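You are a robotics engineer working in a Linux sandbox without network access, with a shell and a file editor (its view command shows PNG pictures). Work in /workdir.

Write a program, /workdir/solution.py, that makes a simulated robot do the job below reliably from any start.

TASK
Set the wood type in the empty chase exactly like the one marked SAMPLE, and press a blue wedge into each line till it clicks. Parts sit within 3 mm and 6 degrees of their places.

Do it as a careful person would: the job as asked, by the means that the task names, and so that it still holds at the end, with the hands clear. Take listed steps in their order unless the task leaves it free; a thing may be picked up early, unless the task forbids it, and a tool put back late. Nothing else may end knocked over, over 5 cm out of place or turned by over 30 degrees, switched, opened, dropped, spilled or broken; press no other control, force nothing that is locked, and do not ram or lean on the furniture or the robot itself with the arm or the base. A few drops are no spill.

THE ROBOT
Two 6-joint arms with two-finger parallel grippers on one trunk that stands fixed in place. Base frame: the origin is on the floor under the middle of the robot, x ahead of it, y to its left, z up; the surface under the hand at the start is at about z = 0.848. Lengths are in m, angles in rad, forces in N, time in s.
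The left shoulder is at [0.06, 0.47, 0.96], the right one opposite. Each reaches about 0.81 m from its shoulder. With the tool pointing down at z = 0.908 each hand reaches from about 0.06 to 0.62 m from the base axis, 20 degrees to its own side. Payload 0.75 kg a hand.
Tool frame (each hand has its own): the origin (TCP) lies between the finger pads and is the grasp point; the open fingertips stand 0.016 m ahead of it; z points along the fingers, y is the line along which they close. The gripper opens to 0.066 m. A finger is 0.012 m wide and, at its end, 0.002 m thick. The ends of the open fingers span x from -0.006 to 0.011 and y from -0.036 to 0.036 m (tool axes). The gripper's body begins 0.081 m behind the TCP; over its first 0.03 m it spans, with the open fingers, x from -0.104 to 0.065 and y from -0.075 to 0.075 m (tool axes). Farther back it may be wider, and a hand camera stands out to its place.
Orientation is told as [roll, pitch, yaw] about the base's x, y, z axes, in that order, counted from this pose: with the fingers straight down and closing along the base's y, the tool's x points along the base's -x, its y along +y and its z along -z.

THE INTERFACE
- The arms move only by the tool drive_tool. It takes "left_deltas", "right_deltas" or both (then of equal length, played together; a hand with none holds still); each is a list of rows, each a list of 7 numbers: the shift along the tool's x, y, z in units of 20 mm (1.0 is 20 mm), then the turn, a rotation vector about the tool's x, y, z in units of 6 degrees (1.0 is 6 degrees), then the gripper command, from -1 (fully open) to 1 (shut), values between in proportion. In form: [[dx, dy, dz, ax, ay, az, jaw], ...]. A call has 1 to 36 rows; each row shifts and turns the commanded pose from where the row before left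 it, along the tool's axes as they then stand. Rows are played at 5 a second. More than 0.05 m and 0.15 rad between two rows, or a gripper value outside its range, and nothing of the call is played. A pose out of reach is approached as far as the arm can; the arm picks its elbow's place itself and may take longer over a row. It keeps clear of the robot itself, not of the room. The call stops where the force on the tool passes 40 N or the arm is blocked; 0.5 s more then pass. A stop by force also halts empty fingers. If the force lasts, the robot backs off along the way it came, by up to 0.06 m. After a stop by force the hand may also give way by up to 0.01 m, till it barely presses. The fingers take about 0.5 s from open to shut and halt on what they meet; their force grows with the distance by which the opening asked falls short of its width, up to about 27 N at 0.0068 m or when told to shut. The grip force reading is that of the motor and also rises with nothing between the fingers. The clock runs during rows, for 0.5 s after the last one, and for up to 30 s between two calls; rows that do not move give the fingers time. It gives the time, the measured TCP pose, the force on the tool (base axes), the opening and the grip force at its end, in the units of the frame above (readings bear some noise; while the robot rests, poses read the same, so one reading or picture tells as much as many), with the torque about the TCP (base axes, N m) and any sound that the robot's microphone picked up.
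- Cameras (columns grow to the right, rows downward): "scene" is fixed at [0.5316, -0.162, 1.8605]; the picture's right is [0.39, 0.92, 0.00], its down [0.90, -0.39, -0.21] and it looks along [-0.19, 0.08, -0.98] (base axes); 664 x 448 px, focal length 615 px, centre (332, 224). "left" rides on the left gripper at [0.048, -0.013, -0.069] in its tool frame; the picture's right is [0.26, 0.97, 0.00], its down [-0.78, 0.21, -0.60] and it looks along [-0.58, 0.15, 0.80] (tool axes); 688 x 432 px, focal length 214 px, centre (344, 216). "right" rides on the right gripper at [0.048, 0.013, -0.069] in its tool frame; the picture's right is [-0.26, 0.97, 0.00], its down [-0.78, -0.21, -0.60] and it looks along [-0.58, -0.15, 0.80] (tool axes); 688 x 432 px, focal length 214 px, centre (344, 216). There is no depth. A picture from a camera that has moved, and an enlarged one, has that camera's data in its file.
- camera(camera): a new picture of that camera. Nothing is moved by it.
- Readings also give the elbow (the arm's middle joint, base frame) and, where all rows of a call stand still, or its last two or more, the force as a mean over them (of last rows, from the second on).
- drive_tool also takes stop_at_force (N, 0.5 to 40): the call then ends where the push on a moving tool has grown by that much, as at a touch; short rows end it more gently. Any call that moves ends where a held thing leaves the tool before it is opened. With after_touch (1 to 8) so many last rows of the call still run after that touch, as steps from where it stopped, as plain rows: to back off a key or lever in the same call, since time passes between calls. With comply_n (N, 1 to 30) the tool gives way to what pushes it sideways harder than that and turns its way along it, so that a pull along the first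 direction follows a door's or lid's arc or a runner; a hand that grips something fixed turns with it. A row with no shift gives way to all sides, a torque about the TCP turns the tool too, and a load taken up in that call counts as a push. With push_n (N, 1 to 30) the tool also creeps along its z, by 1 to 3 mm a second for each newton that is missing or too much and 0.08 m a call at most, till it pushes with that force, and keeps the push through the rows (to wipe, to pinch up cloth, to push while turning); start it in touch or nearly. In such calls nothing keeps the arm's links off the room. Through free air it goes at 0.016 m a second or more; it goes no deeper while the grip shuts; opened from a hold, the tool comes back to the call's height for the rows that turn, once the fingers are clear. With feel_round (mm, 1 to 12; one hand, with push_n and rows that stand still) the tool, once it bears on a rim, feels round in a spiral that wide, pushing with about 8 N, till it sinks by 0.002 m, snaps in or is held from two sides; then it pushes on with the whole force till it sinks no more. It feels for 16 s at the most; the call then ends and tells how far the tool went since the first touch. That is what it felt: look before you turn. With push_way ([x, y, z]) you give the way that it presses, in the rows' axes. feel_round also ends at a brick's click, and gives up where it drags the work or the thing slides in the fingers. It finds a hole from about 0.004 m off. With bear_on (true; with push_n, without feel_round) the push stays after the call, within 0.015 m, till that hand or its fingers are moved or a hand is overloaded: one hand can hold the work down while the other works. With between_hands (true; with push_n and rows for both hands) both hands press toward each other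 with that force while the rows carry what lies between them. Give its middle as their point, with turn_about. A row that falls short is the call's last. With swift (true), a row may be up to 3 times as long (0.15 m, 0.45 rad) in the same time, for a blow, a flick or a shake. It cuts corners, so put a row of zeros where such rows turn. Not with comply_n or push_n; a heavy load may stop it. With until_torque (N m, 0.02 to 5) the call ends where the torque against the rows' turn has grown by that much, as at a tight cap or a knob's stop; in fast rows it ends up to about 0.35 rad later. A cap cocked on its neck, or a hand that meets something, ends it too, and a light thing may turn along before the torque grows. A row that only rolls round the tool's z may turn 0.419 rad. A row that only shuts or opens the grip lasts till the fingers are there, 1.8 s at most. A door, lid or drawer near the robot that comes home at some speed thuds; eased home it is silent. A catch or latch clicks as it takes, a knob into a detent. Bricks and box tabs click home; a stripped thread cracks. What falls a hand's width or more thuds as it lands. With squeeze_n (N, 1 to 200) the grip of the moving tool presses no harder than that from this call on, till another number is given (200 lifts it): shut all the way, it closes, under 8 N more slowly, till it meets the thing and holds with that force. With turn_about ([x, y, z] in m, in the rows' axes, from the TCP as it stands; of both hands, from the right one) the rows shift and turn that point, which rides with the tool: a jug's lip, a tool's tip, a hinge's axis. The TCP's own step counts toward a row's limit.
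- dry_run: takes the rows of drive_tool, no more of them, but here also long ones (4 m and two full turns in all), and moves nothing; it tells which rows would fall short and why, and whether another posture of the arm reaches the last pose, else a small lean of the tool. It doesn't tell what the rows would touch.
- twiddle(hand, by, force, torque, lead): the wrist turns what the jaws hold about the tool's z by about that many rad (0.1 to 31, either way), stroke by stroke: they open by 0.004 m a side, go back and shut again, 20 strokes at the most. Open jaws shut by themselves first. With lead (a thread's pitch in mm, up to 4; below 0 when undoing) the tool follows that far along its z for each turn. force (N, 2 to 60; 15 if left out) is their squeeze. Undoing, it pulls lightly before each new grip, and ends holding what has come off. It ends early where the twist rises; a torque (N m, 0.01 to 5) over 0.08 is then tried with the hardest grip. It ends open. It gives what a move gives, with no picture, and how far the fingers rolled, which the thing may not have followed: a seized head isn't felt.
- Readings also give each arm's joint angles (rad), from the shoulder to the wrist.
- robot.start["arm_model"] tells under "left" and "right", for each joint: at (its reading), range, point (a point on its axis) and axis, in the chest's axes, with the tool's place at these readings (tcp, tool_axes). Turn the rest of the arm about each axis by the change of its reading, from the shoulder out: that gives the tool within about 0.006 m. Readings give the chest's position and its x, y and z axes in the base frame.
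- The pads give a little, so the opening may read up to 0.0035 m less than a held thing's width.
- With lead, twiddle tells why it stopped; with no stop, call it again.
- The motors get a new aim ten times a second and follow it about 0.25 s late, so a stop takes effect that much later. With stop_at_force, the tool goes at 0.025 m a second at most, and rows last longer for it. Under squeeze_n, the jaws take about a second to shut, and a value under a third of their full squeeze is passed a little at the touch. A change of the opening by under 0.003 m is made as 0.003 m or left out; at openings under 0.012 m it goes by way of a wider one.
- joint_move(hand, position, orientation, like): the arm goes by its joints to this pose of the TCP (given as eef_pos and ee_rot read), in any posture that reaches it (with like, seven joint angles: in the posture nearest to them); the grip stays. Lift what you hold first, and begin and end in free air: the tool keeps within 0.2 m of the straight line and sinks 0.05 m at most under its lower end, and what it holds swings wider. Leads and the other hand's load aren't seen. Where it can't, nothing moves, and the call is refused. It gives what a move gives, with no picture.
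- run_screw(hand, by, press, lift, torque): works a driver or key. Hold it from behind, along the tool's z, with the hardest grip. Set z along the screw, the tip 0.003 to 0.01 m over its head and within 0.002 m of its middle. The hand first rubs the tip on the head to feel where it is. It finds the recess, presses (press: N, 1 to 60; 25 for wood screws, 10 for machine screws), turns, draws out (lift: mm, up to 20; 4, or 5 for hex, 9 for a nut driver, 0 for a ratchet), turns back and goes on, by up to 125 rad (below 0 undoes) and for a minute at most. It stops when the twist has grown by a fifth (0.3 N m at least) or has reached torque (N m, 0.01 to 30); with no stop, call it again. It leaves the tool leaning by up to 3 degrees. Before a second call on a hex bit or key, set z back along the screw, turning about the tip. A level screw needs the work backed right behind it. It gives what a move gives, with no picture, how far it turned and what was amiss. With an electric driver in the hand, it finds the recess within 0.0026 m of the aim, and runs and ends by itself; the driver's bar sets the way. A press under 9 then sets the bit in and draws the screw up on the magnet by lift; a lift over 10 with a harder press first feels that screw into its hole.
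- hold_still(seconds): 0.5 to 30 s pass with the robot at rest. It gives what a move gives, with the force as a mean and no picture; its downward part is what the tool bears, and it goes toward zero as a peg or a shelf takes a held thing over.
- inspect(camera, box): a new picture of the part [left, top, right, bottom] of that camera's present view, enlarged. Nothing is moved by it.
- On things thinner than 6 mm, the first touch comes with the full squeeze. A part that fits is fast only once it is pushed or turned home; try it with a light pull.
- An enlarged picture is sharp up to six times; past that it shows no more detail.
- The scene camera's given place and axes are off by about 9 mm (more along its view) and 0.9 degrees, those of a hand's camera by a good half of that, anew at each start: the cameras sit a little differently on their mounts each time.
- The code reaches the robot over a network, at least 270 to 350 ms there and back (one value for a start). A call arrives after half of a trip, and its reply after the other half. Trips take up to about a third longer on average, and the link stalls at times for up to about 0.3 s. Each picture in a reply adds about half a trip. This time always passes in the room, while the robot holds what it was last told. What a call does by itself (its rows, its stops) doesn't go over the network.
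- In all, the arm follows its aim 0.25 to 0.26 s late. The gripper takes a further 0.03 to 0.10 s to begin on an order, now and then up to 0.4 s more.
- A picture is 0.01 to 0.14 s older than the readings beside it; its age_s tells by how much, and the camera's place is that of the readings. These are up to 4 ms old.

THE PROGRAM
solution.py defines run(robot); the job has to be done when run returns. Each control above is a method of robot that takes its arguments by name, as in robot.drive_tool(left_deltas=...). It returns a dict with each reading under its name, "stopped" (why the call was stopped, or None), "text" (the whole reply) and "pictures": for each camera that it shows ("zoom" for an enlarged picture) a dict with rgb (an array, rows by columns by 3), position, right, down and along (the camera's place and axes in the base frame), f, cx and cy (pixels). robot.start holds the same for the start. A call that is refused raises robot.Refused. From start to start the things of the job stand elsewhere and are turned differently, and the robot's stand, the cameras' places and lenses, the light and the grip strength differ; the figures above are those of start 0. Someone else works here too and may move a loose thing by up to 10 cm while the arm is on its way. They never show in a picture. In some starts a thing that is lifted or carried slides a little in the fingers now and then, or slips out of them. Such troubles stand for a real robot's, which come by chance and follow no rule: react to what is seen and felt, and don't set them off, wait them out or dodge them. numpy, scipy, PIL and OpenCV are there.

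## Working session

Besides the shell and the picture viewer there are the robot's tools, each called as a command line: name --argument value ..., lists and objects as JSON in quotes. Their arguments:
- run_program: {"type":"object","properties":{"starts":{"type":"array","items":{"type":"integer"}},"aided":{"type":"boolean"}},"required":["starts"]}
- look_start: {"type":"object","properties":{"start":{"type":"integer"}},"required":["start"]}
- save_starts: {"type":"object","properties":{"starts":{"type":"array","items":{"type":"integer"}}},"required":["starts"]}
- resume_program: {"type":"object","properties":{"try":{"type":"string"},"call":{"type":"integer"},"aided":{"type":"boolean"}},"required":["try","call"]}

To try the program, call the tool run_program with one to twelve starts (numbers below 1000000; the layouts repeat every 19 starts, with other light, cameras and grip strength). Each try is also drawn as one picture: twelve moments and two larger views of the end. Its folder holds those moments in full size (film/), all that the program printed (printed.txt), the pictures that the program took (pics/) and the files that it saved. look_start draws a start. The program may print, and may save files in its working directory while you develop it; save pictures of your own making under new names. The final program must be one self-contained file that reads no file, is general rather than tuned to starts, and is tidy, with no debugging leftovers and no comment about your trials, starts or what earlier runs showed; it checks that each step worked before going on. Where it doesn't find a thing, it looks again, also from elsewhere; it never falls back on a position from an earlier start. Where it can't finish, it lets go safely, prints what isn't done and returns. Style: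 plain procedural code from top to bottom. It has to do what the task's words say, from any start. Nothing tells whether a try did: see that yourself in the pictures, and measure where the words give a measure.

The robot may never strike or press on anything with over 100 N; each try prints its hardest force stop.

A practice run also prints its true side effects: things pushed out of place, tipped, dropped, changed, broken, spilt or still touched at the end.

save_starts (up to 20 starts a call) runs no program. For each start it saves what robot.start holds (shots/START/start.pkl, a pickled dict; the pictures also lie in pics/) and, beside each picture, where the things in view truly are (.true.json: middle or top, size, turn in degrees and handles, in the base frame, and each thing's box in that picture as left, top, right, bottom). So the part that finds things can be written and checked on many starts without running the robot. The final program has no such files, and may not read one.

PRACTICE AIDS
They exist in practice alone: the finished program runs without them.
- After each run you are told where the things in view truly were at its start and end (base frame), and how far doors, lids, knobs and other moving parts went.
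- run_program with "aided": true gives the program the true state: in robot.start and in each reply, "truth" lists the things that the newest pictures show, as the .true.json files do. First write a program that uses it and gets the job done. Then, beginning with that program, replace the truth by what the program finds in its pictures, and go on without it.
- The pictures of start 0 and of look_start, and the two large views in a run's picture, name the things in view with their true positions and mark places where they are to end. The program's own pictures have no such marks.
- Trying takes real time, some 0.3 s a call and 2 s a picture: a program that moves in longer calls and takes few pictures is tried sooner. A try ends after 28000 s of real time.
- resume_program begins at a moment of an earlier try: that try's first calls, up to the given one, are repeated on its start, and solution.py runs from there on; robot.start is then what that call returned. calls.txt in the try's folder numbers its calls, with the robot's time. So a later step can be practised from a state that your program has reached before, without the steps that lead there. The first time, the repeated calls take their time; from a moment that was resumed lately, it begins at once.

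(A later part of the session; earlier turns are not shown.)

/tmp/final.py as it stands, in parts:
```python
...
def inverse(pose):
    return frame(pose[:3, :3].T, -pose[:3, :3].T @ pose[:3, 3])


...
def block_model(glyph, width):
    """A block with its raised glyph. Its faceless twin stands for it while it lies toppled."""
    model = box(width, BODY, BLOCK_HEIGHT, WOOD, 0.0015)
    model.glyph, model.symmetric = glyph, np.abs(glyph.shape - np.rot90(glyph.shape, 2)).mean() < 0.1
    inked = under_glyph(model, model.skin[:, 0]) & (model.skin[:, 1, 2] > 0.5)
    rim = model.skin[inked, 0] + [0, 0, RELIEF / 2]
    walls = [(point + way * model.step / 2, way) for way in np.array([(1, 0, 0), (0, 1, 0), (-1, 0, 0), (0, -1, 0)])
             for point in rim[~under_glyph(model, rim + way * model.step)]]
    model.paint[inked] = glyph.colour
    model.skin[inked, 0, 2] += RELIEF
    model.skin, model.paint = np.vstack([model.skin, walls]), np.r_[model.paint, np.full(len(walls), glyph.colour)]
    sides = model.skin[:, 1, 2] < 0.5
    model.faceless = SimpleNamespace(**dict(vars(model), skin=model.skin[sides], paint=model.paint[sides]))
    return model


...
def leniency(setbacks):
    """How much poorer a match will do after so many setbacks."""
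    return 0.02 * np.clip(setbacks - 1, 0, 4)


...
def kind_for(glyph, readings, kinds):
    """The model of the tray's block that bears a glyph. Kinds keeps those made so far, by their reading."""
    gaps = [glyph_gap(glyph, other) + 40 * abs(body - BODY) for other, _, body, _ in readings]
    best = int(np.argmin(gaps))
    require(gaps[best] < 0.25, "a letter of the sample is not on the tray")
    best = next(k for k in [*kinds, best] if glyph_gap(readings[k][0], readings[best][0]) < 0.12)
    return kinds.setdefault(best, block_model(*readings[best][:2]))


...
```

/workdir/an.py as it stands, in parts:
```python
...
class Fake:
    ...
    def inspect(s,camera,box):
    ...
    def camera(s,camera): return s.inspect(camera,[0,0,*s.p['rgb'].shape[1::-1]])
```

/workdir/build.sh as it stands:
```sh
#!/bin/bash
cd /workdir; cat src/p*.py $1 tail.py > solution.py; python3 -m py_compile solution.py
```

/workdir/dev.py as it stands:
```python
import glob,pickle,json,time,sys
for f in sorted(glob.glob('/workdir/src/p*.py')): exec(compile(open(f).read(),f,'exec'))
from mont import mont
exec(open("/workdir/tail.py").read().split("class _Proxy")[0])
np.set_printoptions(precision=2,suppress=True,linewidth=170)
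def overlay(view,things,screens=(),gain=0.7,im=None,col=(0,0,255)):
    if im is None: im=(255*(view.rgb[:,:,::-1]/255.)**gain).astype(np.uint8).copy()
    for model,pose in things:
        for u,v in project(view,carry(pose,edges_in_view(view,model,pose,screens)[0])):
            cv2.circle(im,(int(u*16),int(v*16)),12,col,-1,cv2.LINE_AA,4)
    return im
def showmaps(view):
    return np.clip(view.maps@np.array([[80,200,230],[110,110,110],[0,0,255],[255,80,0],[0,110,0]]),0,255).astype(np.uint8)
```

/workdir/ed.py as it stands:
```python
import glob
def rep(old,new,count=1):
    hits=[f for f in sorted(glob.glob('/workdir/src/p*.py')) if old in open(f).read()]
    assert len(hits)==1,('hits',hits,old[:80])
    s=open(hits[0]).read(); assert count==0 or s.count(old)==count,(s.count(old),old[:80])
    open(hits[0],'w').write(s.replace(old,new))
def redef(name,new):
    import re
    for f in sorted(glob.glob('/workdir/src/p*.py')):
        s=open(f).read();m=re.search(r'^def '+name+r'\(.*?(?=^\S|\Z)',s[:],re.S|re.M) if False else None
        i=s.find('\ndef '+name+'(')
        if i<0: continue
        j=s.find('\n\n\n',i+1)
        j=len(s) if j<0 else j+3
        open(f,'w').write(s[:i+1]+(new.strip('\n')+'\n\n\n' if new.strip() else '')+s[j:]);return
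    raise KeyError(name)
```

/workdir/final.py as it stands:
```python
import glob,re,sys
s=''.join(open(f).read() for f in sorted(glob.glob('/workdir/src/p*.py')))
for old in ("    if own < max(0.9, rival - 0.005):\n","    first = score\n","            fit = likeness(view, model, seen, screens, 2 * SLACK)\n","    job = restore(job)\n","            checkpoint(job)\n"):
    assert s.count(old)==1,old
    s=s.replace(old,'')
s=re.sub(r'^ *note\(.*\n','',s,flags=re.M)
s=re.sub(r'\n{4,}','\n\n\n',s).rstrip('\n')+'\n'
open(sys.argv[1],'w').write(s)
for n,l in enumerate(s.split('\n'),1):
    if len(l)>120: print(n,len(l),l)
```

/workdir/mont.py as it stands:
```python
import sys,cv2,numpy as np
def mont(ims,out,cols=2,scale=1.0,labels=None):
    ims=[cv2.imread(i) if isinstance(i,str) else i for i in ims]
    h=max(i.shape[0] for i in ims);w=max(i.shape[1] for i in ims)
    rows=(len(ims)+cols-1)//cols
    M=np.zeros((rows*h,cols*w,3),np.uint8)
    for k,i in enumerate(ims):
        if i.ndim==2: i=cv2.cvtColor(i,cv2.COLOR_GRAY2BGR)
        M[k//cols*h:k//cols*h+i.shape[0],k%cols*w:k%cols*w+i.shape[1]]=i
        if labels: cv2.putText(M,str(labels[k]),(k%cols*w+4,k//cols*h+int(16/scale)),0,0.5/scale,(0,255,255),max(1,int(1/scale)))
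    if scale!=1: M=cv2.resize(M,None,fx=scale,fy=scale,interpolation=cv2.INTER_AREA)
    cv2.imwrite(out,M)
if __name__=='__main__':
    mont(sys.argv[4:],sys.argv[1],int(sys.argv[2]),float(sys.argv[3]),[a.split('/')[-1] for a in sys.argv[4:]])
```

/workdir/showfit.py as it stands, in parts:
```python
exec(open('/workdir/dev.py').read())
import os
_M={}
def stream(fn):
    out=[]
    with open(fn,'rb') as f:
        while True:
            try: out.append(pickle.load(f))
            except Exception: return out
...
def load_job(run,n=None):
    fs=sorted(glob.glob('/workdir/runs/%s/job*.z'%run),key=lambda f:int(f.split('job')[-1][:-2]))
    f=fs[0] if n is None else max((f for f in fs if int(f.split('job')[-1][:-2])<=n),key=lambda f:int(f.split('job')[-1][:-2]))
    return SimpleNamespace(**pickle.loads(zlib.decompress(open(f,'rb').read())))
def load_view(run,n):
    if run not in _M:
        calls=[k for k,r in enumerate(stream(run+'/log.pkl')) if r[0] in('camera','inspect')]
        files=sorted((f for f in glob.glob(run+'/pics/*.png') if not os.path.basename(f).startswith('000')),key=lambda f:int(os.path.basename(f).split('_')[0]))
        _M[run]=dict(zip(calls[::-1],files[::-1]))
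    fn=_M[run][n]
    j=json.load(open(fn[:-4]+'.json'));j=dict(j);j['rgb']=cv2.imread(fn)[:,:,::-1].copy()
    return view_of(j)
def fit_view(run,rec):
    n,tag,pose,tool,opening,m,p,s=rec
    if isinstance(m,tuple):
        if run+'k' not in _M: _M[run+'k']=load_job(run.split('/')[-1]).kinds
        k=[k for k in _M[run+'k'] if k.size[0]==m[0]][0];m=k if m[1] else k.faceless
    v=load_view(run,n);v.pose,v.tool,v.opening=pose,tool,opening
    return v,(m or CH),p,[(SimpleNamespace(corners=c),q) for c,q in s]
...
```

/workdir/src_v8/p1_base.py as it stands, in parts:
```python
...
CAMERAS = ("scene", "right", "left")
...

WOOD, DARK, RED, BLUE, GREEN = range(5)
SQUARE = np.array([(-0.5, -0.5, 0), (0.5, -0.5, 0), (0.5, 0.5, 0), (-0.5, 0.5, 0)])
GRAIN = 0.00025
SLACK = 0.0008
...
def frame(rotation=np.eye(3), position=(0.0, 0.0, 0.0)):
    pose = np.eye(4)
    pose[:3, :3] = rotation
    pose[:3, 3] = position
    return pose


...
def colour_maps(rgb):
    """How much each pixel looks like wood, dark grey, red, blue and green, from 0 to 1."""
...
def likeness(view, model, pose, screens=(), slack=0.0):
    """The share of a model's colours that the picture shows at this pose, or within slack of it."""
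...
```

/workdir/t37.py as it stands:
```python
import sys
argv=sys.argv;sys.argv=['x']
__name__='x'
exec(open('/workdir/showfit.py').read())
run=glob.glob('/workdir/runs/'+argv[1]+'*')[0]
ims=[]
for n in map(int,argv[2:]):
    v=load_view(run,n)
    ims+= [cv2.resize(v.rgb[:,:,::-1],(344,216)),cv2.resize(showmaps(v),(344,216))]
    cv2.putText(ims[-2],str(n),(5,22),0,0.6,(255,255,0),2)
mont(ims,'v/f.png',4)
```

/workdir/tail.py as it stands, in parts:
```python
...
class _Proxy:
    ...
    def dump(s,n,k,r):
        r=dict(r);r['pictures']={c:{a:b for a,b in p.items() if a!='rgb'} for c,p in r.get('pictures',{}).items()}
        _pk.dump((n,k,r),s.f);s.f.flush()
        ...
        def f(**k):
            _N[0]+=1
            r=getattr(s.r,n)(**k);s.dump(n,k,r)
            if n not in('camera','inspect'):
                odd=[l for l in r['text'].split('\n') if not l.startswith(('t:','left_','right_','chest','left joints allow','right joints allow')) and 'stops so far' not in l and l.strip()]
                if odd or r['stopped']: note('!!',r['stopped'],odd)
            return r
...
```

save_starts --starts '[1060,1061,1062,1063,1064,1065,1066,1067,1068,1069,1070,1071,1072,1073,1074,1075,1076,1077,1078,1079]'

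```text
shots/1060: start.pkl, pics/000_scene.true.json, pics/000_right.true.json, pics/000_left.true.json
shots/1061: start.pkl, pics/000_scene.true.json, pics/000_right.true.json, pics/000_left.true.json
shots/1062: start.pkl, pics/000_scene.true.json, pics/000_right.true.json, pics/000_left.true.json
shots/1063: start.pkl, pics/000_scene.true.json, pics/000_right.true.json, pics/000_left.true.json
shots/1064: start.pkl, pics/000_scene.true.json, pics/000_right.true.json, pics/000_left.true.json
shots/1065: start.pkl, pics/000_scene.true.json, pics/000_right.true.json, pics/000_left.true.json
shots/1066: start.pkl, pics/000_scene.true.json, pics/000_right.true.json, pics/000_left.true.json
shots/1067: start.pkl, pics/000_scene.true.json, pics/000_right.true.json, pics/000_left.true.json
shots/1068: start.pkl, pics/000_scene.true.json, pics/000_right.true.json, pics/000_left.true.json
shots/1069: start.pkl, pics/000_scene.true.json, pics/000_right.true.json, pics/000_left.true.json
shots/1070: start.pkl, pics/000_scene.true.json, pics/000_right.true.json, pics/000_left.true.json
shots/1071: start.pkl, pics/000_scene.true.json, pics/000_right.true.json, pics/000_left.true.json
shots/1072: start.pkl, pics/000_scene.true.json, pics/000_right.true.json, pics/000_left.true.json
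shots/1073: start.pkl, pics/000_scene.true.json, pics/000_right.true.json, pics/000_left.true.json
shots/1074: start.pkl, pics/000_scene.true.json, pics/000_right.true.json, pics/000_left.true.json
shots/1075: start.pkl, pics/000_scene.true.json, pics/000_right.true.json, pics/000_left.true.json
shots/1076: start.pkl, pics/000_scene.true.json, pics/000_right.true.json, pics/000_left.true.json
shots/1077: start.pkl, pics/000_scene.true.json, pics/000_right.true.json, pics/000_left.true.json
shots/1078: start.pkl, pics/000_scene.true.json, pics/000_right.true.json, pics/000_left.true.json
shots/1079: start.pkl, pics/000_scene.true.json, pics/000_right.true.json, pics/000_left.true.json
```

save_starts --starts '[1080,1081,1082,1083,1084,1085,1086,1087,1088,1089,1090,1091,1092,1093,1094,1095,1096,1097,1098,1099]'

```text
shots/1080: start.pkl, pics/000_scene.true.json, pics/000_right.true.json, pics/000_left.true.json
shots/1081: start.pkl, pics/000_scene.true.json, pics/000_right.true.json, pics/000_left.true.json
shots/1082: start.pkl, pics/000_scene.true.json, pics/000_right.true.json, pics/000_left.true.json
shots/1083: start.pkl, pics/000_scene.true.json, pics/000_right.true.json, pics/000_left.true.json
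shots/1084: start.pkl, pics/000_scene.true.json, pics/000_right.true.json, pics/000_left.true.json
shots/1085: start.pkl, pics/000_scene.true.json, pics/000_right.true.json, pics/000_left.true.json
shots/1086: start.pkl, pics/000_scene.true.json, pics/000_right.true.json, pics/000_left.true.json
shots/1087: start.pkl, pics/000_scene.true.json, pics/000_right.true.json, pics/000_left.true.json
shots/1088: start.pkl, pics/000_scene.true.json, pics/000_right.true.json, pics/000_left.true.json
shots/1089: start.pkl, pics/000_scene.true.json, pics/000_right.true.json, pics/000_left.true.json
shots/1090: start.pkl, pics/000_scene.true.json, pics/000_right.true.json, pics/000_left.true.json
shots/1091: start.pkl, pics/000_scene.true.json, pics/000_right.true.json, pics/000_left.true.json
shots/1092: start.pkl, pics/000_scene.true.json, pics/000_right.true.json, pics/000_left.true.json
shots/1093: start.pkl, pics/000_scene.true.json, pics/000_right.true.json, pics/000_left.true.json
shots/1094: start.pkl, pics/000_scene.true.json, pics/000_right.true.json, pics/000_left.true.json
shots/1095: start.pkl, pics/000_scene.true.json, pics/000_right.true.json, pics/000_left.true.json
shots/1096: start.pkl, pics/000_scene.true.json, pics/000_right.true.json, pics/000_left.true.json
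shots/1097: start.pkl, pics/000_scene.true.json, pics/000_right.true.json, pics/000_left.true.json
shots/1098: start.pkl, pics/000_scene.true.json, pics/000_right.true.json, pics/000_left.true.json
shots/1099: start.pkl, pics/000_scene.true.json, pics/000_right.true.json, pics/000_left.true.json
```

```bash
cd /workdir; cat > t41.py <<'EOF'
import glob,cv2,numpy as np,re
from mont import mont
np.set_printoptions(precision=3,suppress=True,linewidth=170)
st={}
for d in sorted(glob.glob('runs/*_start*'))+sorted(glob.glob('shots/*')):
    s=int(re.findall(r'\d+',d)[-1])
    if s not in st and all(glob.glob(d+'/pics/000_%s.png'%c) for c in('scene','left','right')): st[s]=d
def lr(x): x=np.log(np.asarray(x,float)+1);return np.stack([x[...,0]-x[...,1],x[...,2]-x[...,1]],-1)
def grey(rgb):
    x=cv2.blur(rgb.astype(np.float32),(5,5)).reshape(-1,3)
    x=x[(x.max(1)<110)&(x.min(1)>25)]
    l=lr(x);c=np.zeros(2)
    for r in(0.35,0.2,0.15):
        c=np.median(l[np.linalg.norm(l-c,axis=1)<r],0)
    return c
R=[]
for s,d in st.items():
    for c in('scene','left','right'):
        im=cv2.imread(d+'/pics/000_%s.png'%c)[:,:,::-1];g=im.astype(np.float32).mean(2)
        hp=g-cv2.GaussianBlur(g,(0,0),1.0);mp=cv2.GaussianBlur(g,(0,0),1.5)-cv2.GaussianBlur(g,(0,0),3)
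        hsv=cv2.cvtColor(im.astype(np.float32)/255,cv2.COLOR_RGB2HSV);t=(hsv[...,0]>12)&(hsv[...,0]<36)&(hsv[...,1]>0.45)
        R.append((s,c,np.r_[grey(im),g.mean(),np.median(np.abs(hp)),np.percentile(np.abs(hp),98)/np.percentile(np.abs(mp),98),np.median(hsv[t],0),(im.max(2)>253).mean()]))
if __name__=='__main__':
  print(len(st));ims=[];lab=[]
  for c in('scene','left','right'):
    A=np.array([r[2] for r in R if r[1]==c]);S=[r[0] for r in R if r[1]==c]
    print(c,'rg bg mean noise sharp tableH S V clip');print(np.percentile(A,[0,1,3,10,50,90,97,99,100],axis=0));print([(S[A[:,k].argmin()],S[A[:,k].argmax()]) for k in range(9)])
EOF
python3 t41.py
```

```text
160
scene rg bg mean noise sharp tableH S V clip
[[ -0.104  -0.075  70.263   0.596   0.985  22.336   0.569   0.427   0.   ]
 [ -0.099  -0.067  80.343   0.603   1.004  23.636   0.576   0.469   0.   ]
 [ -0.084  -0.06   83.219   0.618   1.023  23.849   0.59    0.498   0.   ]
 [ -0.066  -0.04   88.58    0.661   1.097  24.666   0.595   0.533   0.   ]
 [ -0.016   0.014 101.242   0.994   1.432  26.062   0.635   0.618   0.001]
 [  0.027   0.057 119.084   1.412   1.918  27.524   0.675   0.726   0.014]
 [  0.049   0.077 131.766   1.532   2.04   28.18    0.682   0.785   0.052]
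 [  0.067   0.099 135.044   1.609   2.122  28.633   0.701   0.801   0.088]
 [  0.125   0.119 143.534   1.627   2.981  29.118   0.713   0.855   0.123]]
[(1031, 1011), (111, 1046), (22, 1088), (1048, 306), (1016, 1), (1011, 1087), (28, 18), (1014, 1068), (0, 1058)]
left rg bg mean noise sharp tableH S V clip
[[ -0.104  -0.164  72.494   0.506   0.546  23.363   0.56    0.51    0.   ]
 [ -0.067  -0.148  76.439   0.526   0.562  23.735   0.573   0.516   0.   ]
 [ -0.028  -0.136  79.203   0.542   0.598  24.226   0.591   0.544   0.   ]
 [ -0.011  -0.107  82.93    0.597   0.682  24.903   0.62    0.573   0.   ]
 [  0.047  -0.054  94.933   0.878   1.021  26.061   0.644   0.659   0.004]
 [  0.096  -0.001 109.495   1.402   1.544  27.572   0.673   0.769   0.05 ]
 [  0.135   0.021 120.145   1.5     1.836  28.243   0.688   0.829   0.071]
 [  0.151   0.052 123.337   1.567   1.898  28.447   0.692   0.879   0.115]
 [  0.19    0.063 133.067   1.588   2.902  29.524   0.695   0.894   0.172]]
[(1047, 1006), (303, 1047), (1053, 1035), (15, 1000), (21, 1), (107, 1046), (2, 1092), (1026, 1035), (3, 5)]
right rg bg mean noise sharp tableH S V clip
[[ -0.105  -0.198  63.879   0.497   0.612  18.947   0.576   0.467   0.   ]
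 [ -0.073  -0.181  68.35    0.505   0.628  22.591   0.582   0.481   0.   ]
 [ -0.051  -0.116  71.902   0.527   0.644  23.954   0.596   0.512   0.   ]
 [ -0.022  -0.1    78.496   0.567   0.746  24.877   0.613   0.548   0.   ]
 [  0.024  -0.038  89.543   0.829   1.164  26.176   0.644   0.653   0.002]
 [  0.083   0.015 106.958   1.302   1.659  27.6     0.674   0.781   0.031]
 [  0.121   0.039 114.128   1.506   1.891  28.067   0.689   0.817   0.047]
 [  0.222   0.051 118.511   1.565   1.939  28.58    0.699   0.833   0.069]
 [  0.342   0.07  121.787   1.592   2.693  32.      0.702   0.859   0.077]]
[(1089, 1026), (306, 1066), (103, 1058), (106, 1050), (306, 1), (1026, 1089), (1026, 1081), (103, 1058), (10, 1022)]
```

```bash
cd /workdir && cat > t42.py <<'EOF'
from t41 import *
ims=[];lab=[]
for s,c in[(1011,'scene'),(1031,'scene'),(1046,'scene'),(1088,'scene'),(1058,'scene'),(1014,'scene'),(1006,'left'),(1047,'left'),(1035,'left'),(1026,'right'),(1089,'right'),(1066,'right')]:
    ims.append(cv2.resize(cv2.imread(st[s]+'/pics/000_%s.png'%c),(344,216),interpolation=cv2.INTER_AREA));lab.append('%d %s'%(s,c))
mont(ims,'v/f.png',4,1.0,lab)
EOF
python3 t42.py
```

```text
(no output)
```

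View /workdir/v/f.png

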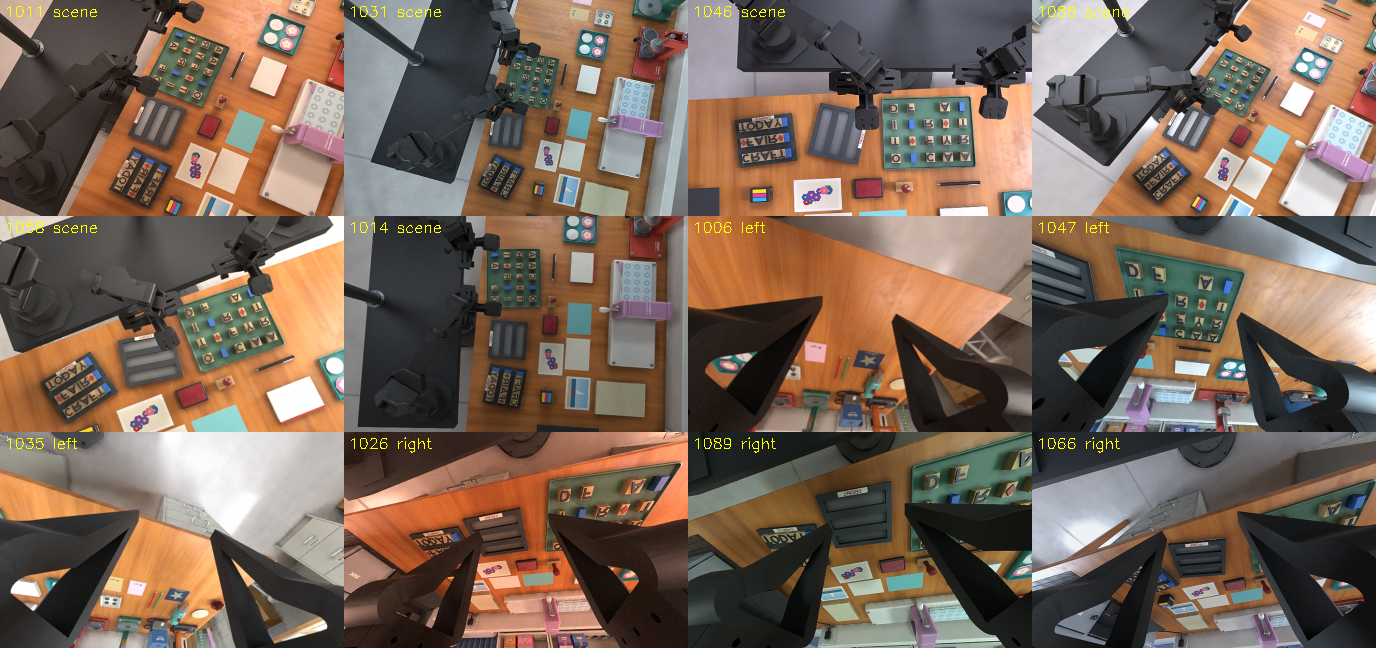

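```bash
cd /workdir && cat > t43.py <<'EOF'
import pickle,cv2,numpy as np,collections
np.set_printoptions(precision=3,suppress=True,linewidth=170)
o=pickle.load(open('t39.pkl','rb'))
D=collections.defaultdict(lambda:collections.defaultdict(list))
for s,run,n,cam,tag,c,rgb in o: D[s,run,cam][c].append(rgb)
def lr(x): x=np.log(np.asarray(x,float)+1);return np.stack([x[...,0]-x[...,1],x[...,2]-x[...,1]],-1)
def grey(rgb,lo=25,hi=110,rs=(0.35,0.2,0.15),lo0=20,hi0=90):
    x=cv2.resize(rgb.astype(np.float32),None,fx=0.2,fy=0.2,interpolation=cv2.INTER_AREA).reshape(-1,3)
    c=np.median(lr(x[(x.max(1)<hi0)&(x.min(1)>lo0)]),0)
    l=lr(x[(x.max(1)<hi)&(x.min(1)>lo)])
    for r in rs:
        c=np.median(l[np.linalg.norm(l-c,axis=1)<r],0)
    return c
rows=[]
for (s,run,cam),d in D.items():
    if not all(k in d for k in(0,1,3,4)): continue
    a=np.r_[*[np.median(lr(d[k]),0) for k in(0,1,3,4)]]
    if a[4]<-0.8: print('odd',s,cam,a,d[3]);continue
    rows.append((s,cam,cv2.imread(run+'/pics/000_%s.png'%cam)[:,:,::-1],a))
for kw in[dict(rs=()),dict(),dict(lo=40,hi=250),dict(lo=25,hi=250),dict(lo=60,hi=250),dict(lo=40,hi=250,rs=(0.2,0.2)),dict(lo=40,hi=250,rs=(0.2,)),dict(lo=50,hi=250,rs=(0.25,0.15,0.1)),dict(lo=40,hi=130)]:
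  print(kw)
  for cam in('scene','left','right'):
    A=np.array([r[3]-np.tile(grey(r[2],**kw),4) for r in rows if r[1]==cam]);print('  ',cam[0],'mean',A.mean(0)[:4],'sd',A.std(0),'max',np.abs(A-A.mean(0)).max(0)[:4])
EOF
python3 t43.py
```

```text
{'rs': ()}
   s mean [ 0.161 -0.327 -0.021  0.136] sd [0.01  0.019 0.008 0.024 0.033 0.023 0.02  0.016] max [0.031 0.049 0.017 0.054]
   l mean [ 0.128 -0.275 -0.08   0.212] sd [0.024 0.023 0.025 0.029 0.047 0.025 0.033 0.034] max [0.046 0.045 0.048 0.064]
   r mean [ 0.142 -0.301 -0.072  0.219] sd [0.026 0.031 0.021 0.044 0.153 0.034 0.052 0.035] max [0.066 0.078 0.056 0.081]
{}
   s mean [ 0.163 -0.334 -0.02   0.129] sd [0.009 0.019 0.008 0.024 0.033 0.024 0.02  0.014] max [0.03  0.052 0.017 0.059]
   l mean [ 0.129 -0.289 -0.078  0.198] sd [0.02  0.024 0.022 0.027 0.043 0.023 0.03  0.035] max [0.043 0.047 0.045 0.056]
   r mean [ 0.146 -0.31  -0.068  0.21 ] sd [0.024 0.032 0.021 0.043 0.153 0.033 0.051 0.035] max [0.059 0.077 0.049 0.077]
{'lo': 40, 'hi': 250}
   s mean [ 0.152 -0.319 -0.031  0.144] sd [0.013 0.021 0.009 0.022 0.033 0.023 0.02  0.018] max [0.029 0.047 0.023 0.048]
   l mean [ 0.146 -0.305 -0.061  0.183] sd [0.009 0.017 0.012 0.025 0.044 0.021 0.025 0.028] max [0.022 0.038 0.027 0.063]
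   r mean [ 0.147 -0.316 -0.067  0.204] sd [0.019 0.029 0.018 0.041 0.153 0.03  0.052 0.031] max [0.04  0.067 0.032 0.073]
{'lo': 25, 'hi': 250}
   s mean [ 0.151 -0.318 -0.031  0.145] sd [0.013 0.021 0.008 0.021 0.033 0.022 0.02  0.017] max [0.03  0.047 0.022 0.045]
   l mean [ 0.138 -0.296 -0.07   0.191] sd [0.01  0.019 0.012 0.024 0.042 0.019 0.023 0.03 ] max [0.021 0.046 0.033 0.061]
   r mean [ 0.142 -0.309 -0.072  0.211] sd [0.02  0.03  0.017 0.041 0.153 0.03  0.051 0.032] max [0.047 0.072 0.034 0.073]
{'lo': 60, 'hi': 250}
   s mean [ 0.142 -0.309 -0.04   0.154] sd [0.015 0.019 0.013 0.026 0.035 0.03  0.023 0.02 ] max [0.031 0.038 0.025 0.057]
   l mean [ 0.145 -0.304 -0.063  0.184] sd [0.009 0.015 0.013 0.026 0.045 0.022 0.025 0.028] max [0.021 0.038 0.03  0.066]
   r mean [ 0.141 -0.311 -0.073  0.21 ] sd [0.018 0.028 0.017 0.04  0.153 0.029 0.052 0.031] max [0.036 0.069 0.032 0.074]
{'lo': 40, 'hi': 250, 'rs': (0.2, 0.2)}
   s mean [ 0.15  -0.317 -0.032  0.145] sd [0.013 0.021 0.009 0.022 0.033 0.023 0.02  0.018] max [0.028 0.049 0.023 0.048]
   l mean [ 0.145 -0.303 -0.063  0.185] sd [0.009 0.017 0.012 0.025 0.044 0.021 0.025 0.029] max [0.021 0.038 0.028 0.063]
   r mean [ 0.146 -0.314 -0.068  0.207] sd [0.019 0.029 0.017 0.041 0.153 0.03  0.051 0.031] max [0.04  0.069 0.031 0.071]
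{'lo': 40, 'hi': 250, 'rs': (0.2,)}
   s mean [ 0.151 -0.318 -0.031  0.145] sd [0.013 0.021 0.008 0.022 0.033 0.023 0.019 0.017] max [0.029 0.048 0.022 0.048]
   l mean [ 0.143 -0.301 -0.064  0.186] sd [0.01  0.018 0.012 0.025 0.043 0.021 0.025 0.029] max [0.021 0.039 0.029 0.068]
   r mean [ 0.145 -0.314 -0.069  0.207] sd [0.019 0.029 0.017 0.041 0.153 0.03  0.051 0.031] max [0.04  0.069 0.031 0.071]
{'lo': 50, 'hi': 250, 'rs': (0.25, 0.15, 0.1)}
   s mean [ 0.149 -0.317 -0.033  0.146] sd [0.015 0.022 0.012 0.024 0.034 0.026 0.023 0.018] max [0.031 0.046 0.025 0.053]
   l mean [ 0.15  -0.309 -0.057  0.178] sd [0.009 0.015 0.013 0.027 0.046 0.022 0.025 0.027] max [0.019 0.036 0.03  0.063]
   r mean [ 0.147 -0.317 -0.067  0.204] sd [0.019 0.029 0.019 0.041 0.154 0.032 0.052 0.032] max [0.036 0.069 0.041 0.074]
{'lo': 40, 'hi': 130}
   s mean [ 0.163 -0.335 -0.019  0.127] sd [0.009 0.019 0.008 0.025 0.034 0.024 0.02  0.014] max [0.03  0.053 0.02  0.063]
   l mean [ 0.149 -0.302 -0.059  0.186] sd [0.024 0.027 0.026 0.033 0.051 0.03  0.036 0.036] max [0.061 0.057 0.056 0.063]
   r mean [ 0.154 -0.322 -0.06   0.198] sd [0.027 0.035 0.027 0.045 0.151 0.036 0.05  0.036] max [0.072 0.093 0.088 0.1  ]
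```

```bash
cd /workdir && cat >> t43.py <<'EOF'
print('----')
for r in sorted(rows,key=lambda r:r[3][4])[:2]+sorted(rows,key=lambda r:r[3][4])[-2:]: print(r[0],r[1],r[3])
for (s,run,cam),d in D.items():
    if 3 in d and np.median(lr(d[3]),0)[0]<-0.7: print(s,run,cam,np.array(d[3]),[ (x[2],x[4]) for x in o if x[0]==s and x[3]==cam and x[5]==3])
EOF
python3 t43.py | sed -n '/----/,$p'
```

```text
----
28 left [ 0.093 -0.268 -0.13   0.258 -0.607  0.613 -0.394 -0.094]
17 right [ 0.173 -0.356 -0.078  0.26  -0.604  0.566 -0.308 -0.154]
306 right [ 0.367 -0.482  0.214  0.029 -0.241  0.357 -0.093 -0.313]
28 right [ 0.12  -0.236 -0.087  0.213  0.406  0.56  -0.024 -0.166]
```

```bash
cd /workdir && grep -n "view_of\|\.rgb" src/*.py tail.py | cut -c1-170; cat > t44.py <<'EOF'
import sys,re,collections
argv=sys.argv;sys.argv=['x']
__name__='x'
exec(open('/workdir/showfit.py').read())
def wb(rgb):
    pixels=cv2.blur(rgb.astype(np.float32),(5,5)).reshape(-1,3)+1
    casts=np.log(pixels/pixels[:,1:2]);lo,hi=pixels.min(1),pixels.max(1)
    c=np.median(casts[(lo>20)&(hi<90)],0)
    c=np.median(casts[(lo>40)&(hi<250)&(np.linalg.norm(casts-c,axis=1)<0.2)],0)
    return np.exp(c.mean()-c)
def bal(v,raw,g):
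    rgb=raw*g.astype(np.float32);rgb=np.where(raw>250,rgb.max(axis=2,keepdims=True),rgb)
    v.maps=colour_maps(rgb);v.tones=cv2.GaussianBlur(np.sqrt(rgb+20),(0,0),0.7)
runs={}
for d in sorted(glob.glob('runs/02[04569]_start*')+glob.glob('runs/03[02]_start*')):
    runs[int(re.findall(r'\d+',d)[-1])]='/workdir/'+d
out=[]
T=[(0,0),(0.015,-0.025),(0.03,-0.05),(0.0,-0.03),(-0.02,0),(-0.02,-0.03)]
for s,run in list(runs.items())[int(argv[1])::2]:
    log=stream(run+'/log.pkl');recs=stream(run+'/fits.pkl');cnt={}
    G={c:wb(cv2.imread(run+'/pics/000_%s.png'%c)[:,:,::-1]) for c in CAMERAS}
    for rec in recs:
        if rec[1] not in('held','sight','identify'): continue
        cam=log[rec[0]][1].get('camera')
        kind='chase' if rec[5] is None else 'wedge' if abs(rec[5][0]-0.016)<1e-6 else 'diam' if 0.017<rec[5][0]<0.021 else 'block'
        key=(cam,rec[1],kind);cnt[key]=cnt.get(key,0)+1
        if cnt[key]>(4 if kind!='block' else 18) or (kind=='block' and cnt[key]%3): continue
        v,m,p,sc=fit_view(run,rec);raw=v.rgb
        r=[likeness(v,m,p,sc)]
        for a,b in T:
            bal(v,raw,G[cam]*np.exp([a,0,b]));r.append(likeness(v,m,p,sc))
        out.append((s,run,rec[0],cam,rec[1],kind,r))
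pickle.dump(out,open('t44_%s.pkl'%argv[1],'wb'))
EOF
export OMP_NUM_THREADS=1; python3 t44.py 0 & python3 t44.py 1; wait
cat > t45.py <<'EOF'
import pickle,numpy as np
np.set_printoptions(precision=3,suppress=True,linewidth=170)
o=pickle.load(open('t44_0.pkl','rb'))+pickle.load(open('t44_1.pkl','rb'))
o=[r for r in o if r[0]!=28]
for key in sorted({r[4:6] for r in o}):
    A=np.array([r[6] for r in o if r[4:6]==key and r[0]!=306]);B=np.array([r[6] for r in o if r[4:6]==key and r[0]==306 and r[3]!='left'])
    print(key,len(A),'mean',A.mean(0),'p5',np.percentile(A,5,axis=0),'306',B.min(0) if len(B) else '')
EOF
python3 t45.py
```

```text
src/p1_base.py:326:def view_of(picture):
src/p1_base.py:344:        return view_of(job.robot.camera(camera=camera)["pictures"][camera])
src/p1_base.py:348:    return view_of(job.robot.inspect(camera=camera, box=corners)["pictures"]["zoom"])
src/p1_base.py:369:    return np.all((pixels > 2) & (pixels < np.array(view.rgb.shape[1::-1]) - 3), axis=-1)
src/p2_arm.py:6:    return SimpleNamespace(aim=aim, opening=0.066, mount=inverse(aim) @ view_of(start["pictures"][hand]).pose,
src/p3_scene.py:90:    covered = np.zeros(view.rgb.shape[:2], np.uint8)
src/p5_hand.py:302:                          scene_pose=view_of(robot.start["pictures"]["scene"]).pose,
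('held', 'block') 431 mean [0.959 0.957 0.959 0.959 0.958 0.954 0.957] p5 [0.905 0.906 0.905 0.906 0.908 0.903 0.905] 306 [0.765 0.925 0.924 0.922 0.925 0.923 0.925]
('held', 'diam') 254 mean [0.937 0.94  0.939 0.938 0.939 0.94  0.939] p5 [0.883 0.894 0.894 0.887 0.892 0.894 0.896] 306 [0.511 0.881 0.889 0.893 0.886 0.876 0.88 ]
('held', 'wedge') 282 mean [0.991 0.996 0.996 0.994 0.996 0.997 0.996] p5 [0.948 0.976 0.97  0.969 0.972 0.976 0.976] 306 [0.384 0.985 0.984 0.983 0.984 0.985 0.984]
('identify', 'block') 245 mean [0.961 0.959 0.963 0.964 0.962 0.956 0.959] p5 [0.936 0.933 0.947 0.949 0.943 0.928 0.932] 306 [0.948 0.94  0.947 0.953 0.944 0.935 0.939]
('identify', 'diam') 134 mean [0.941 0.941 0.942 0.943 0.94  0.938 0.937] p5 [0.914 0.921 0.923 0.924 0.921 0.914 0.916] 306 [0.91  0.886 0.908 0.929 0.898 0.864 0.882]
('identify', 'wedge') 167 mean [0.935 0.937 0.935 0.932 0.936 0.938 0.937] p5 [0.418 0.418 0.418 0.418 0.418 0.418 0.418] 306 [0.975 0.978 0.975 0.972 0.977 0.982 0.98 ]
('sight', 'block') 279 mean [0.97  0.967 0.969 0.971 0.969 0.964 0.967] p5 [0.95  0.94  0.946 0.948 0.945 0.933 0.941] 306 [0.847 0.962 0.976 0.983 0.975 0.951 0.969]
('sight', 'chase') 186 mean [0.978 0.972 0.975 0.978 0.975 0.97  0.973] p5 [0.947 0.939 0.943 0.946 0.942 0.936 0.94 ] 306 [0.921 0.923 0.943 0.956 0.938 0.912 0.928]
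('sight', 'diam') 140 mean [0.919 0.92  0.92  0.919 0.919 0.918 0.918] p5 [0.708 0.705 0.703 0.699 0.703 0.706 0.704] 306 [0.797 0.883 0.899 0.91  0.896 0.874 0.888]
('sight', 'wedge') 197 mean [0.995 0.995 0.995 0.996 0.995 0.995 0.995] p5 [0.995 0.991 0.993 0.996 0.994 0.991 0.993] 306 [0.643 0.992 0.992 0.991 0.993 0.993 0.994]
```

```bash
cd /workdir && cat > e7.py <<'EOF'
from ed import *
redef('view_of','''
def white_balance(picture):
    """The gains that give the greys in a camera's picture a set tint. The robot's dark parts tell what is grey."""
    pixels = cv2.blur(np.asarray(picture["rgb"], np.float32), (5, 5)).reshape(-1, 3) + 1
    casts, low, high = np.log(pixels / pixels[:, 1:2]), pixels.min(axis=1), pixels.max(axis=1)
    cast = np.median(casts[(low > 20) & (high < 90)], axis=0)
    cast = np.median(casts[(low > 40) & (high < 250) & (np.linalg.norm(casts - cast, axis=1) < 0.2)], axis=0)
    return np.float32(GREY * np.exp(cast.mean() - cast))


def camera_pose(picture):
    axes = Rotation.from_matrix(np.column_stack([picture["right"], picture["down"], picture["along"]]))
    return frame(axes.as_matrix(), picture["position"])


def view_of(picture, gains):
    raw = np.asarray(picture["rgb"], np.float32)
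    rgb = np.where(raw > 250, (raw * gains).max(axis=2, keepdims=True), raw * gains)
    return SimpleNamespace(rgb=rgb, maps=colour_maps(rgb), tones=cv2.GaussianBlur(np.sqrt(rgb + 20), (0, 0), 0.7),
                           f=picture["f"], centre=np.array([picture["cx"], picture["cy"]]) - 0.5,
                           pose=camera_pose(picture), tool=None, opening=None)
''')
rep('view_of(job.robot.camera(camera=camera)["pictures"][camera])','view_of(job.robot.camera(camera=camera)["pictures"][camera], job.gains[camera])')
rep('view_of(job.robot.inspect(camera=camera, box=corners)["pictures"]["zoom"])','view_of(job.robot.inspect(camera=camera, box=corners)["pictures"]["zoom"], job.gains[camera])')
rep('view_of(start["pictures"][hand]).pose','camera_pose(start["pictures"][hand])')
rep('''scene_pose=view_of(robot.start["pictures"]["scene"]).pose,
''','''scene_pose=camera_pose(robot.start["pictures"]["scene"]),
                          gains={camera: white_balance(robot.start["pictures"][camera]) for camera in CAMERAS},
''')
rep('''WOOD, DARK, RED, BLUE, GREEN = range(5)
''','''WOOD, DARK, RED, BLUE, GREEN = range(5)
GREY = np.array([1.02, 1.0, 0.96])
''')
EOF
python3 e7.py; grep -n "fit > 0.72" -B3 -A3 src/p5_hand.py
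python3 - <<'EOF'
s=open('/workdir/showfit.py').read()
s=s.replace("    return view_of(j)","""    if run+'g' not in _M:
        _M[run+'g']={c:white_balance(dict(rgb=cv2.imread(run+'/pics/000_%s.png'%c)[:,:,::-1])) for c in CAMERAS};_M[run+'c']=[r[1].get('camera') for r in stream(run+'/log.pkl')]
    return view_of(j,_M[run+'g'][_M[run+'c'][n]])""")
open('/workdir/showfit.py','w').write(s)
s=open('/workdir/dev.py').read()
s=s.replace("(view.rgb[:,:,::-1]/255.)","np.clip(view.rgb[:,:,::-1]/255.,0,1)")
open('/workdir/dev.py','w').write(s)
s=open('/workdir/t37.py').read()
s=s.replace("v.rgb[:,:,::-1]","np.clip(v.rgb[:,:,::-1],0,255).astype(np.uint8)")
open('/workdir/t37.py','w').write(s)
EOF
cat > t46.py <<'EOF'
import sys,re,collections
argv=sys.argv;sys.argv=['x']
__name__='x'
exec(open('/workdir/showfit.py').read())
runs={}
for d in sorted(glob.glob('runs/02[04569]_start*')+glob.glob('runs/03[02]_start*')):
    runs[int(re.findall(r'\d+',d)[-1])]=d[5:]
A=[]
for s,r in runs.items():
    j=load_job(r);ms=[sl.model for l in j.lines for sl in l[:-1]]
    A.append([np.abs(m.glyph.shape-np.rot90(m.glyph.shape,2)).mean() for m in ms])
A=np.array(A)
for c,a in zip('CRAFT*FAIR*TODAY',A.T): print(c,np.sort(a)[[0,1,2,len(a)//2,-3,-2,-1]]*100)
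EOF
python3 t46.py
```

```text
66-            if better > fit + 0.04:
67-                seen, fit = other, better
68-    note("held", hand, model.size[0] * 1e3, to_twist(inverse(pad) @ inverse(pose) @ seen @ pad) * 1e3, fit, view=(view, model, seen, ()))
69:    if fit > 0.72:
70-        arm.grasp = inverse(seen) @ view.tool
71:    return fit > 0.72
72-
73-
74-def approach(job, hand, model, pose, tool, beside):
C [43.76 43.77 43.79 45.4  46.9  47.   47.18]
R [42.61 42.66 42.82 44.4  48.1  48.71 48.84]
A [41.27 41.83 42.3  43.57 44.37 44.48 44.75]
F [56.79 57.29 57.32 59.02 60.93 61.13 63.21]
T [27.73 28.2  28.3  29.92 32.85 33.38 35.03]
* [0.55 0.56 0.79 1.78 3.74 4.2  4.74]
F [56.79 57.29 57.32 59.02 60.93 61.13 63.21]
A [41.27 41.83 42.3  43.57 44.37 44.48 44.75]
I [0.09 0.09 0.29 3.34 8.17 8.34 9.16]
R [42.61 42.66 42.82 44.4  48.1  48.71 48.84]
* [0.55 0.56 0.79 1.78 3.74 4.2  4.74]
T [27.73 28.2  28.3  29.92 32.85 33.38 35.03]
O [ 0.81  0.86  1.    2.09  9.65 10.36 11.78]
D [25.58 27.2  27.51 30.17 37.17 38.48 41.24]
A [41.27 41.83 42.3  43.57 44.37 44.48 44.75]
Y [47.02 47.04 47.66 51.86 53.62 53.88 54.14]
```

```bash
cd /workdir && cat > t47.py <<'EOF'
import sys,re,collections
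argv=sys.argv;sys.argv=['x']
__name__='x'
exec(open('/workdir/showfit.py').read())
runs={}
for d in sorted(glob.glob('runs/02[04569]_start*')+glob.glob('runs/03[02]_start*')):
    runs[int(re.findall(r'\d+',d)[-1])]=d[5:]
A=[];ims=[];B=[];J=[]
for s,r in runs.items():
    L=[l for l in open('runs/'+r+'/notes.txt') if ' glyph ' in l][-16:]
    A.append([float((re.findall(r'\[([^\]]*)\]',l)[1].split() or [99])[0]) for l in L])
    B.append([float((re.findall(r'\[([^\]]*)\]',l)[0].split() or [99])[0]) for l in L])
    j=load_job(r);ms=[sl.model for l in j.lines for sl in l[:-1]];J.append((s,ms))
A=np.array(A);B=np.array(B)
for c,a,b in zip('CRAFT*FAIR*TODAY',A.T,B.T): print(c,np.sort(a)[[0,1,2,len(a)//2,-3,-2,-1]],np.sort(b)[[0,len(a)//2,-3,-2,-1]])
for k in np.argsort(A[:,13])[[0,1,2,20]]:
    s,ms=J[k];print(s)
    for i in(0,1,2,3,4,5,8,12,13,15): ims.append(np.rot90(ms[i].glyph.mask).astype(np.uint8)*200+50)
mont(ims,'v/f.png',10)
EOF
python3 t47.py
```

```text
C [99. 99. 99. 99. 99. 99. 99.] [2.4 5.3 7.5 8.1 9.3]
R [50.5 50.8 50.8 51.9 53.8 54.1 54.1] [ 2.6  5.3  8.5  9.8 12.7]
A [46.4 47.1 47.5 49.  50.2 50.4 50.4] [ 2.6  4.6  9.8 10.  10.7]
F [28.2 28.3 28.3 29.3 30.8 30.9 31. ] [2.  4.  7.4 8.2 8.7]
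T [38.4 39.5 39.7 41.5 42.9 43.2 44.3] [1.9 3.6 6.7 6.8 6.8]
* [145.5 145.6 146.3 147.9 148.9 148.9 149.6] [2.5 4.5 6.9 7.2 7.5]
F [0.  0.  0.  0.  2.  2.5 2.8] [1.6 4.4 6.6 6.9 7.1]
A [0.  0.  0.  0.  2.7 3.2 3.7] [ 2.1  4.7  9.6 10.  11.3]
I [55.9 56.1 56.7 59.5 62.5 62.5 62.5] [ 1.1  5.   8.7  9.  12.2]
R [0.  0.  0.  0.  2.8 3.2 3.9] [ 3.   4.9  8.4 10.  12.8]
* [0.  0.  0.  0.9 2.7 2.8 2.9] [2.3 4.5 7.3 8.4 8.4]
T [0.  0.  0.  0.  3.4 3.9 6.1] [2.  4.  6.8 7.2 7.4]
O [26.2 26.5 26.6 28.1 32.2 33.  33.7] [2.6 5.4 8.1 8.2 8.7]
D [15.4 15.5 15.8 17.7 19.3 19.3 22.7] [ 3.   4.9  9.6 11.1 11.8]
A [0.  0.  0.  0.  2.1 2.7 3.7] [ 2.5  5.1  9.9  9.9 13. ]
Y [20.1 20.1 20.8 22.  23.8 24.5 24.8] [ 2.   5.8 10.7 10.9 11.6]
306
5
35
11
```

View /workdir/v/f.png

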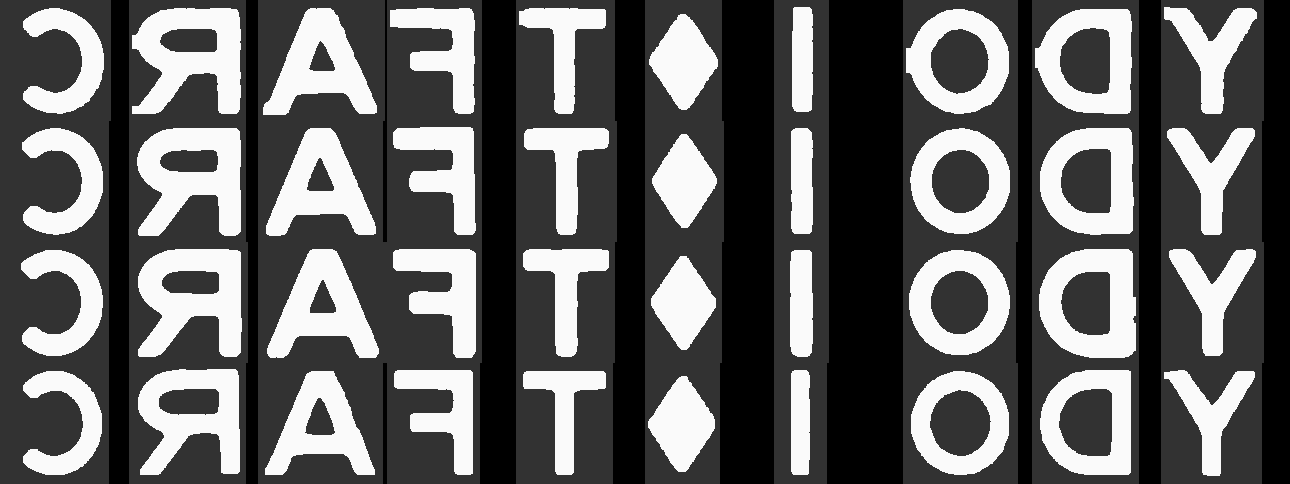

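```bash
cd /workdir && cat > e8.py <<'EOF'
from ed import *
rep('np.rot90(glyph.shape, 2)).mean() < 0.1\n','np.rot90(glyph.shape, 2)).mean() < 0.18\n')
rep('readings[best][0]) < 0.12)','readings[best][0]) < 0.11)')
rep('''    if fit > 0.72:
        arm.grasp = inverse(seen) @ view.tool
    return fit > 0.72
''','''    clear = fit > 0.72 - leniency(job.setbacks)
    if clear:
        arm.grasp = inverse(seen) @ view.tool
    return clear
''')
EOF
python3 e8.py; ./build.sh; python3 final.py /tmp/final.py; python3 t37.py 032_start306 104 342 396 773 795 932 1056 1082 120 46
python3 - <<'EOF'
exec(open('/workdir/dev.py').read())
G=np.array([white_balance(dict(rgb=cv2.imread(f)[:,:,::-1])) for f in glob.glob('/workdir/shots/*/pics/000_*.png')])
print(len(G),np.isfinite(G).all(),G.min(0),G.max(0),G.dtype)
EOF
```

```text
357 True [0.76 0.95 0.89] [1.1  1.05 1.22] float32
```

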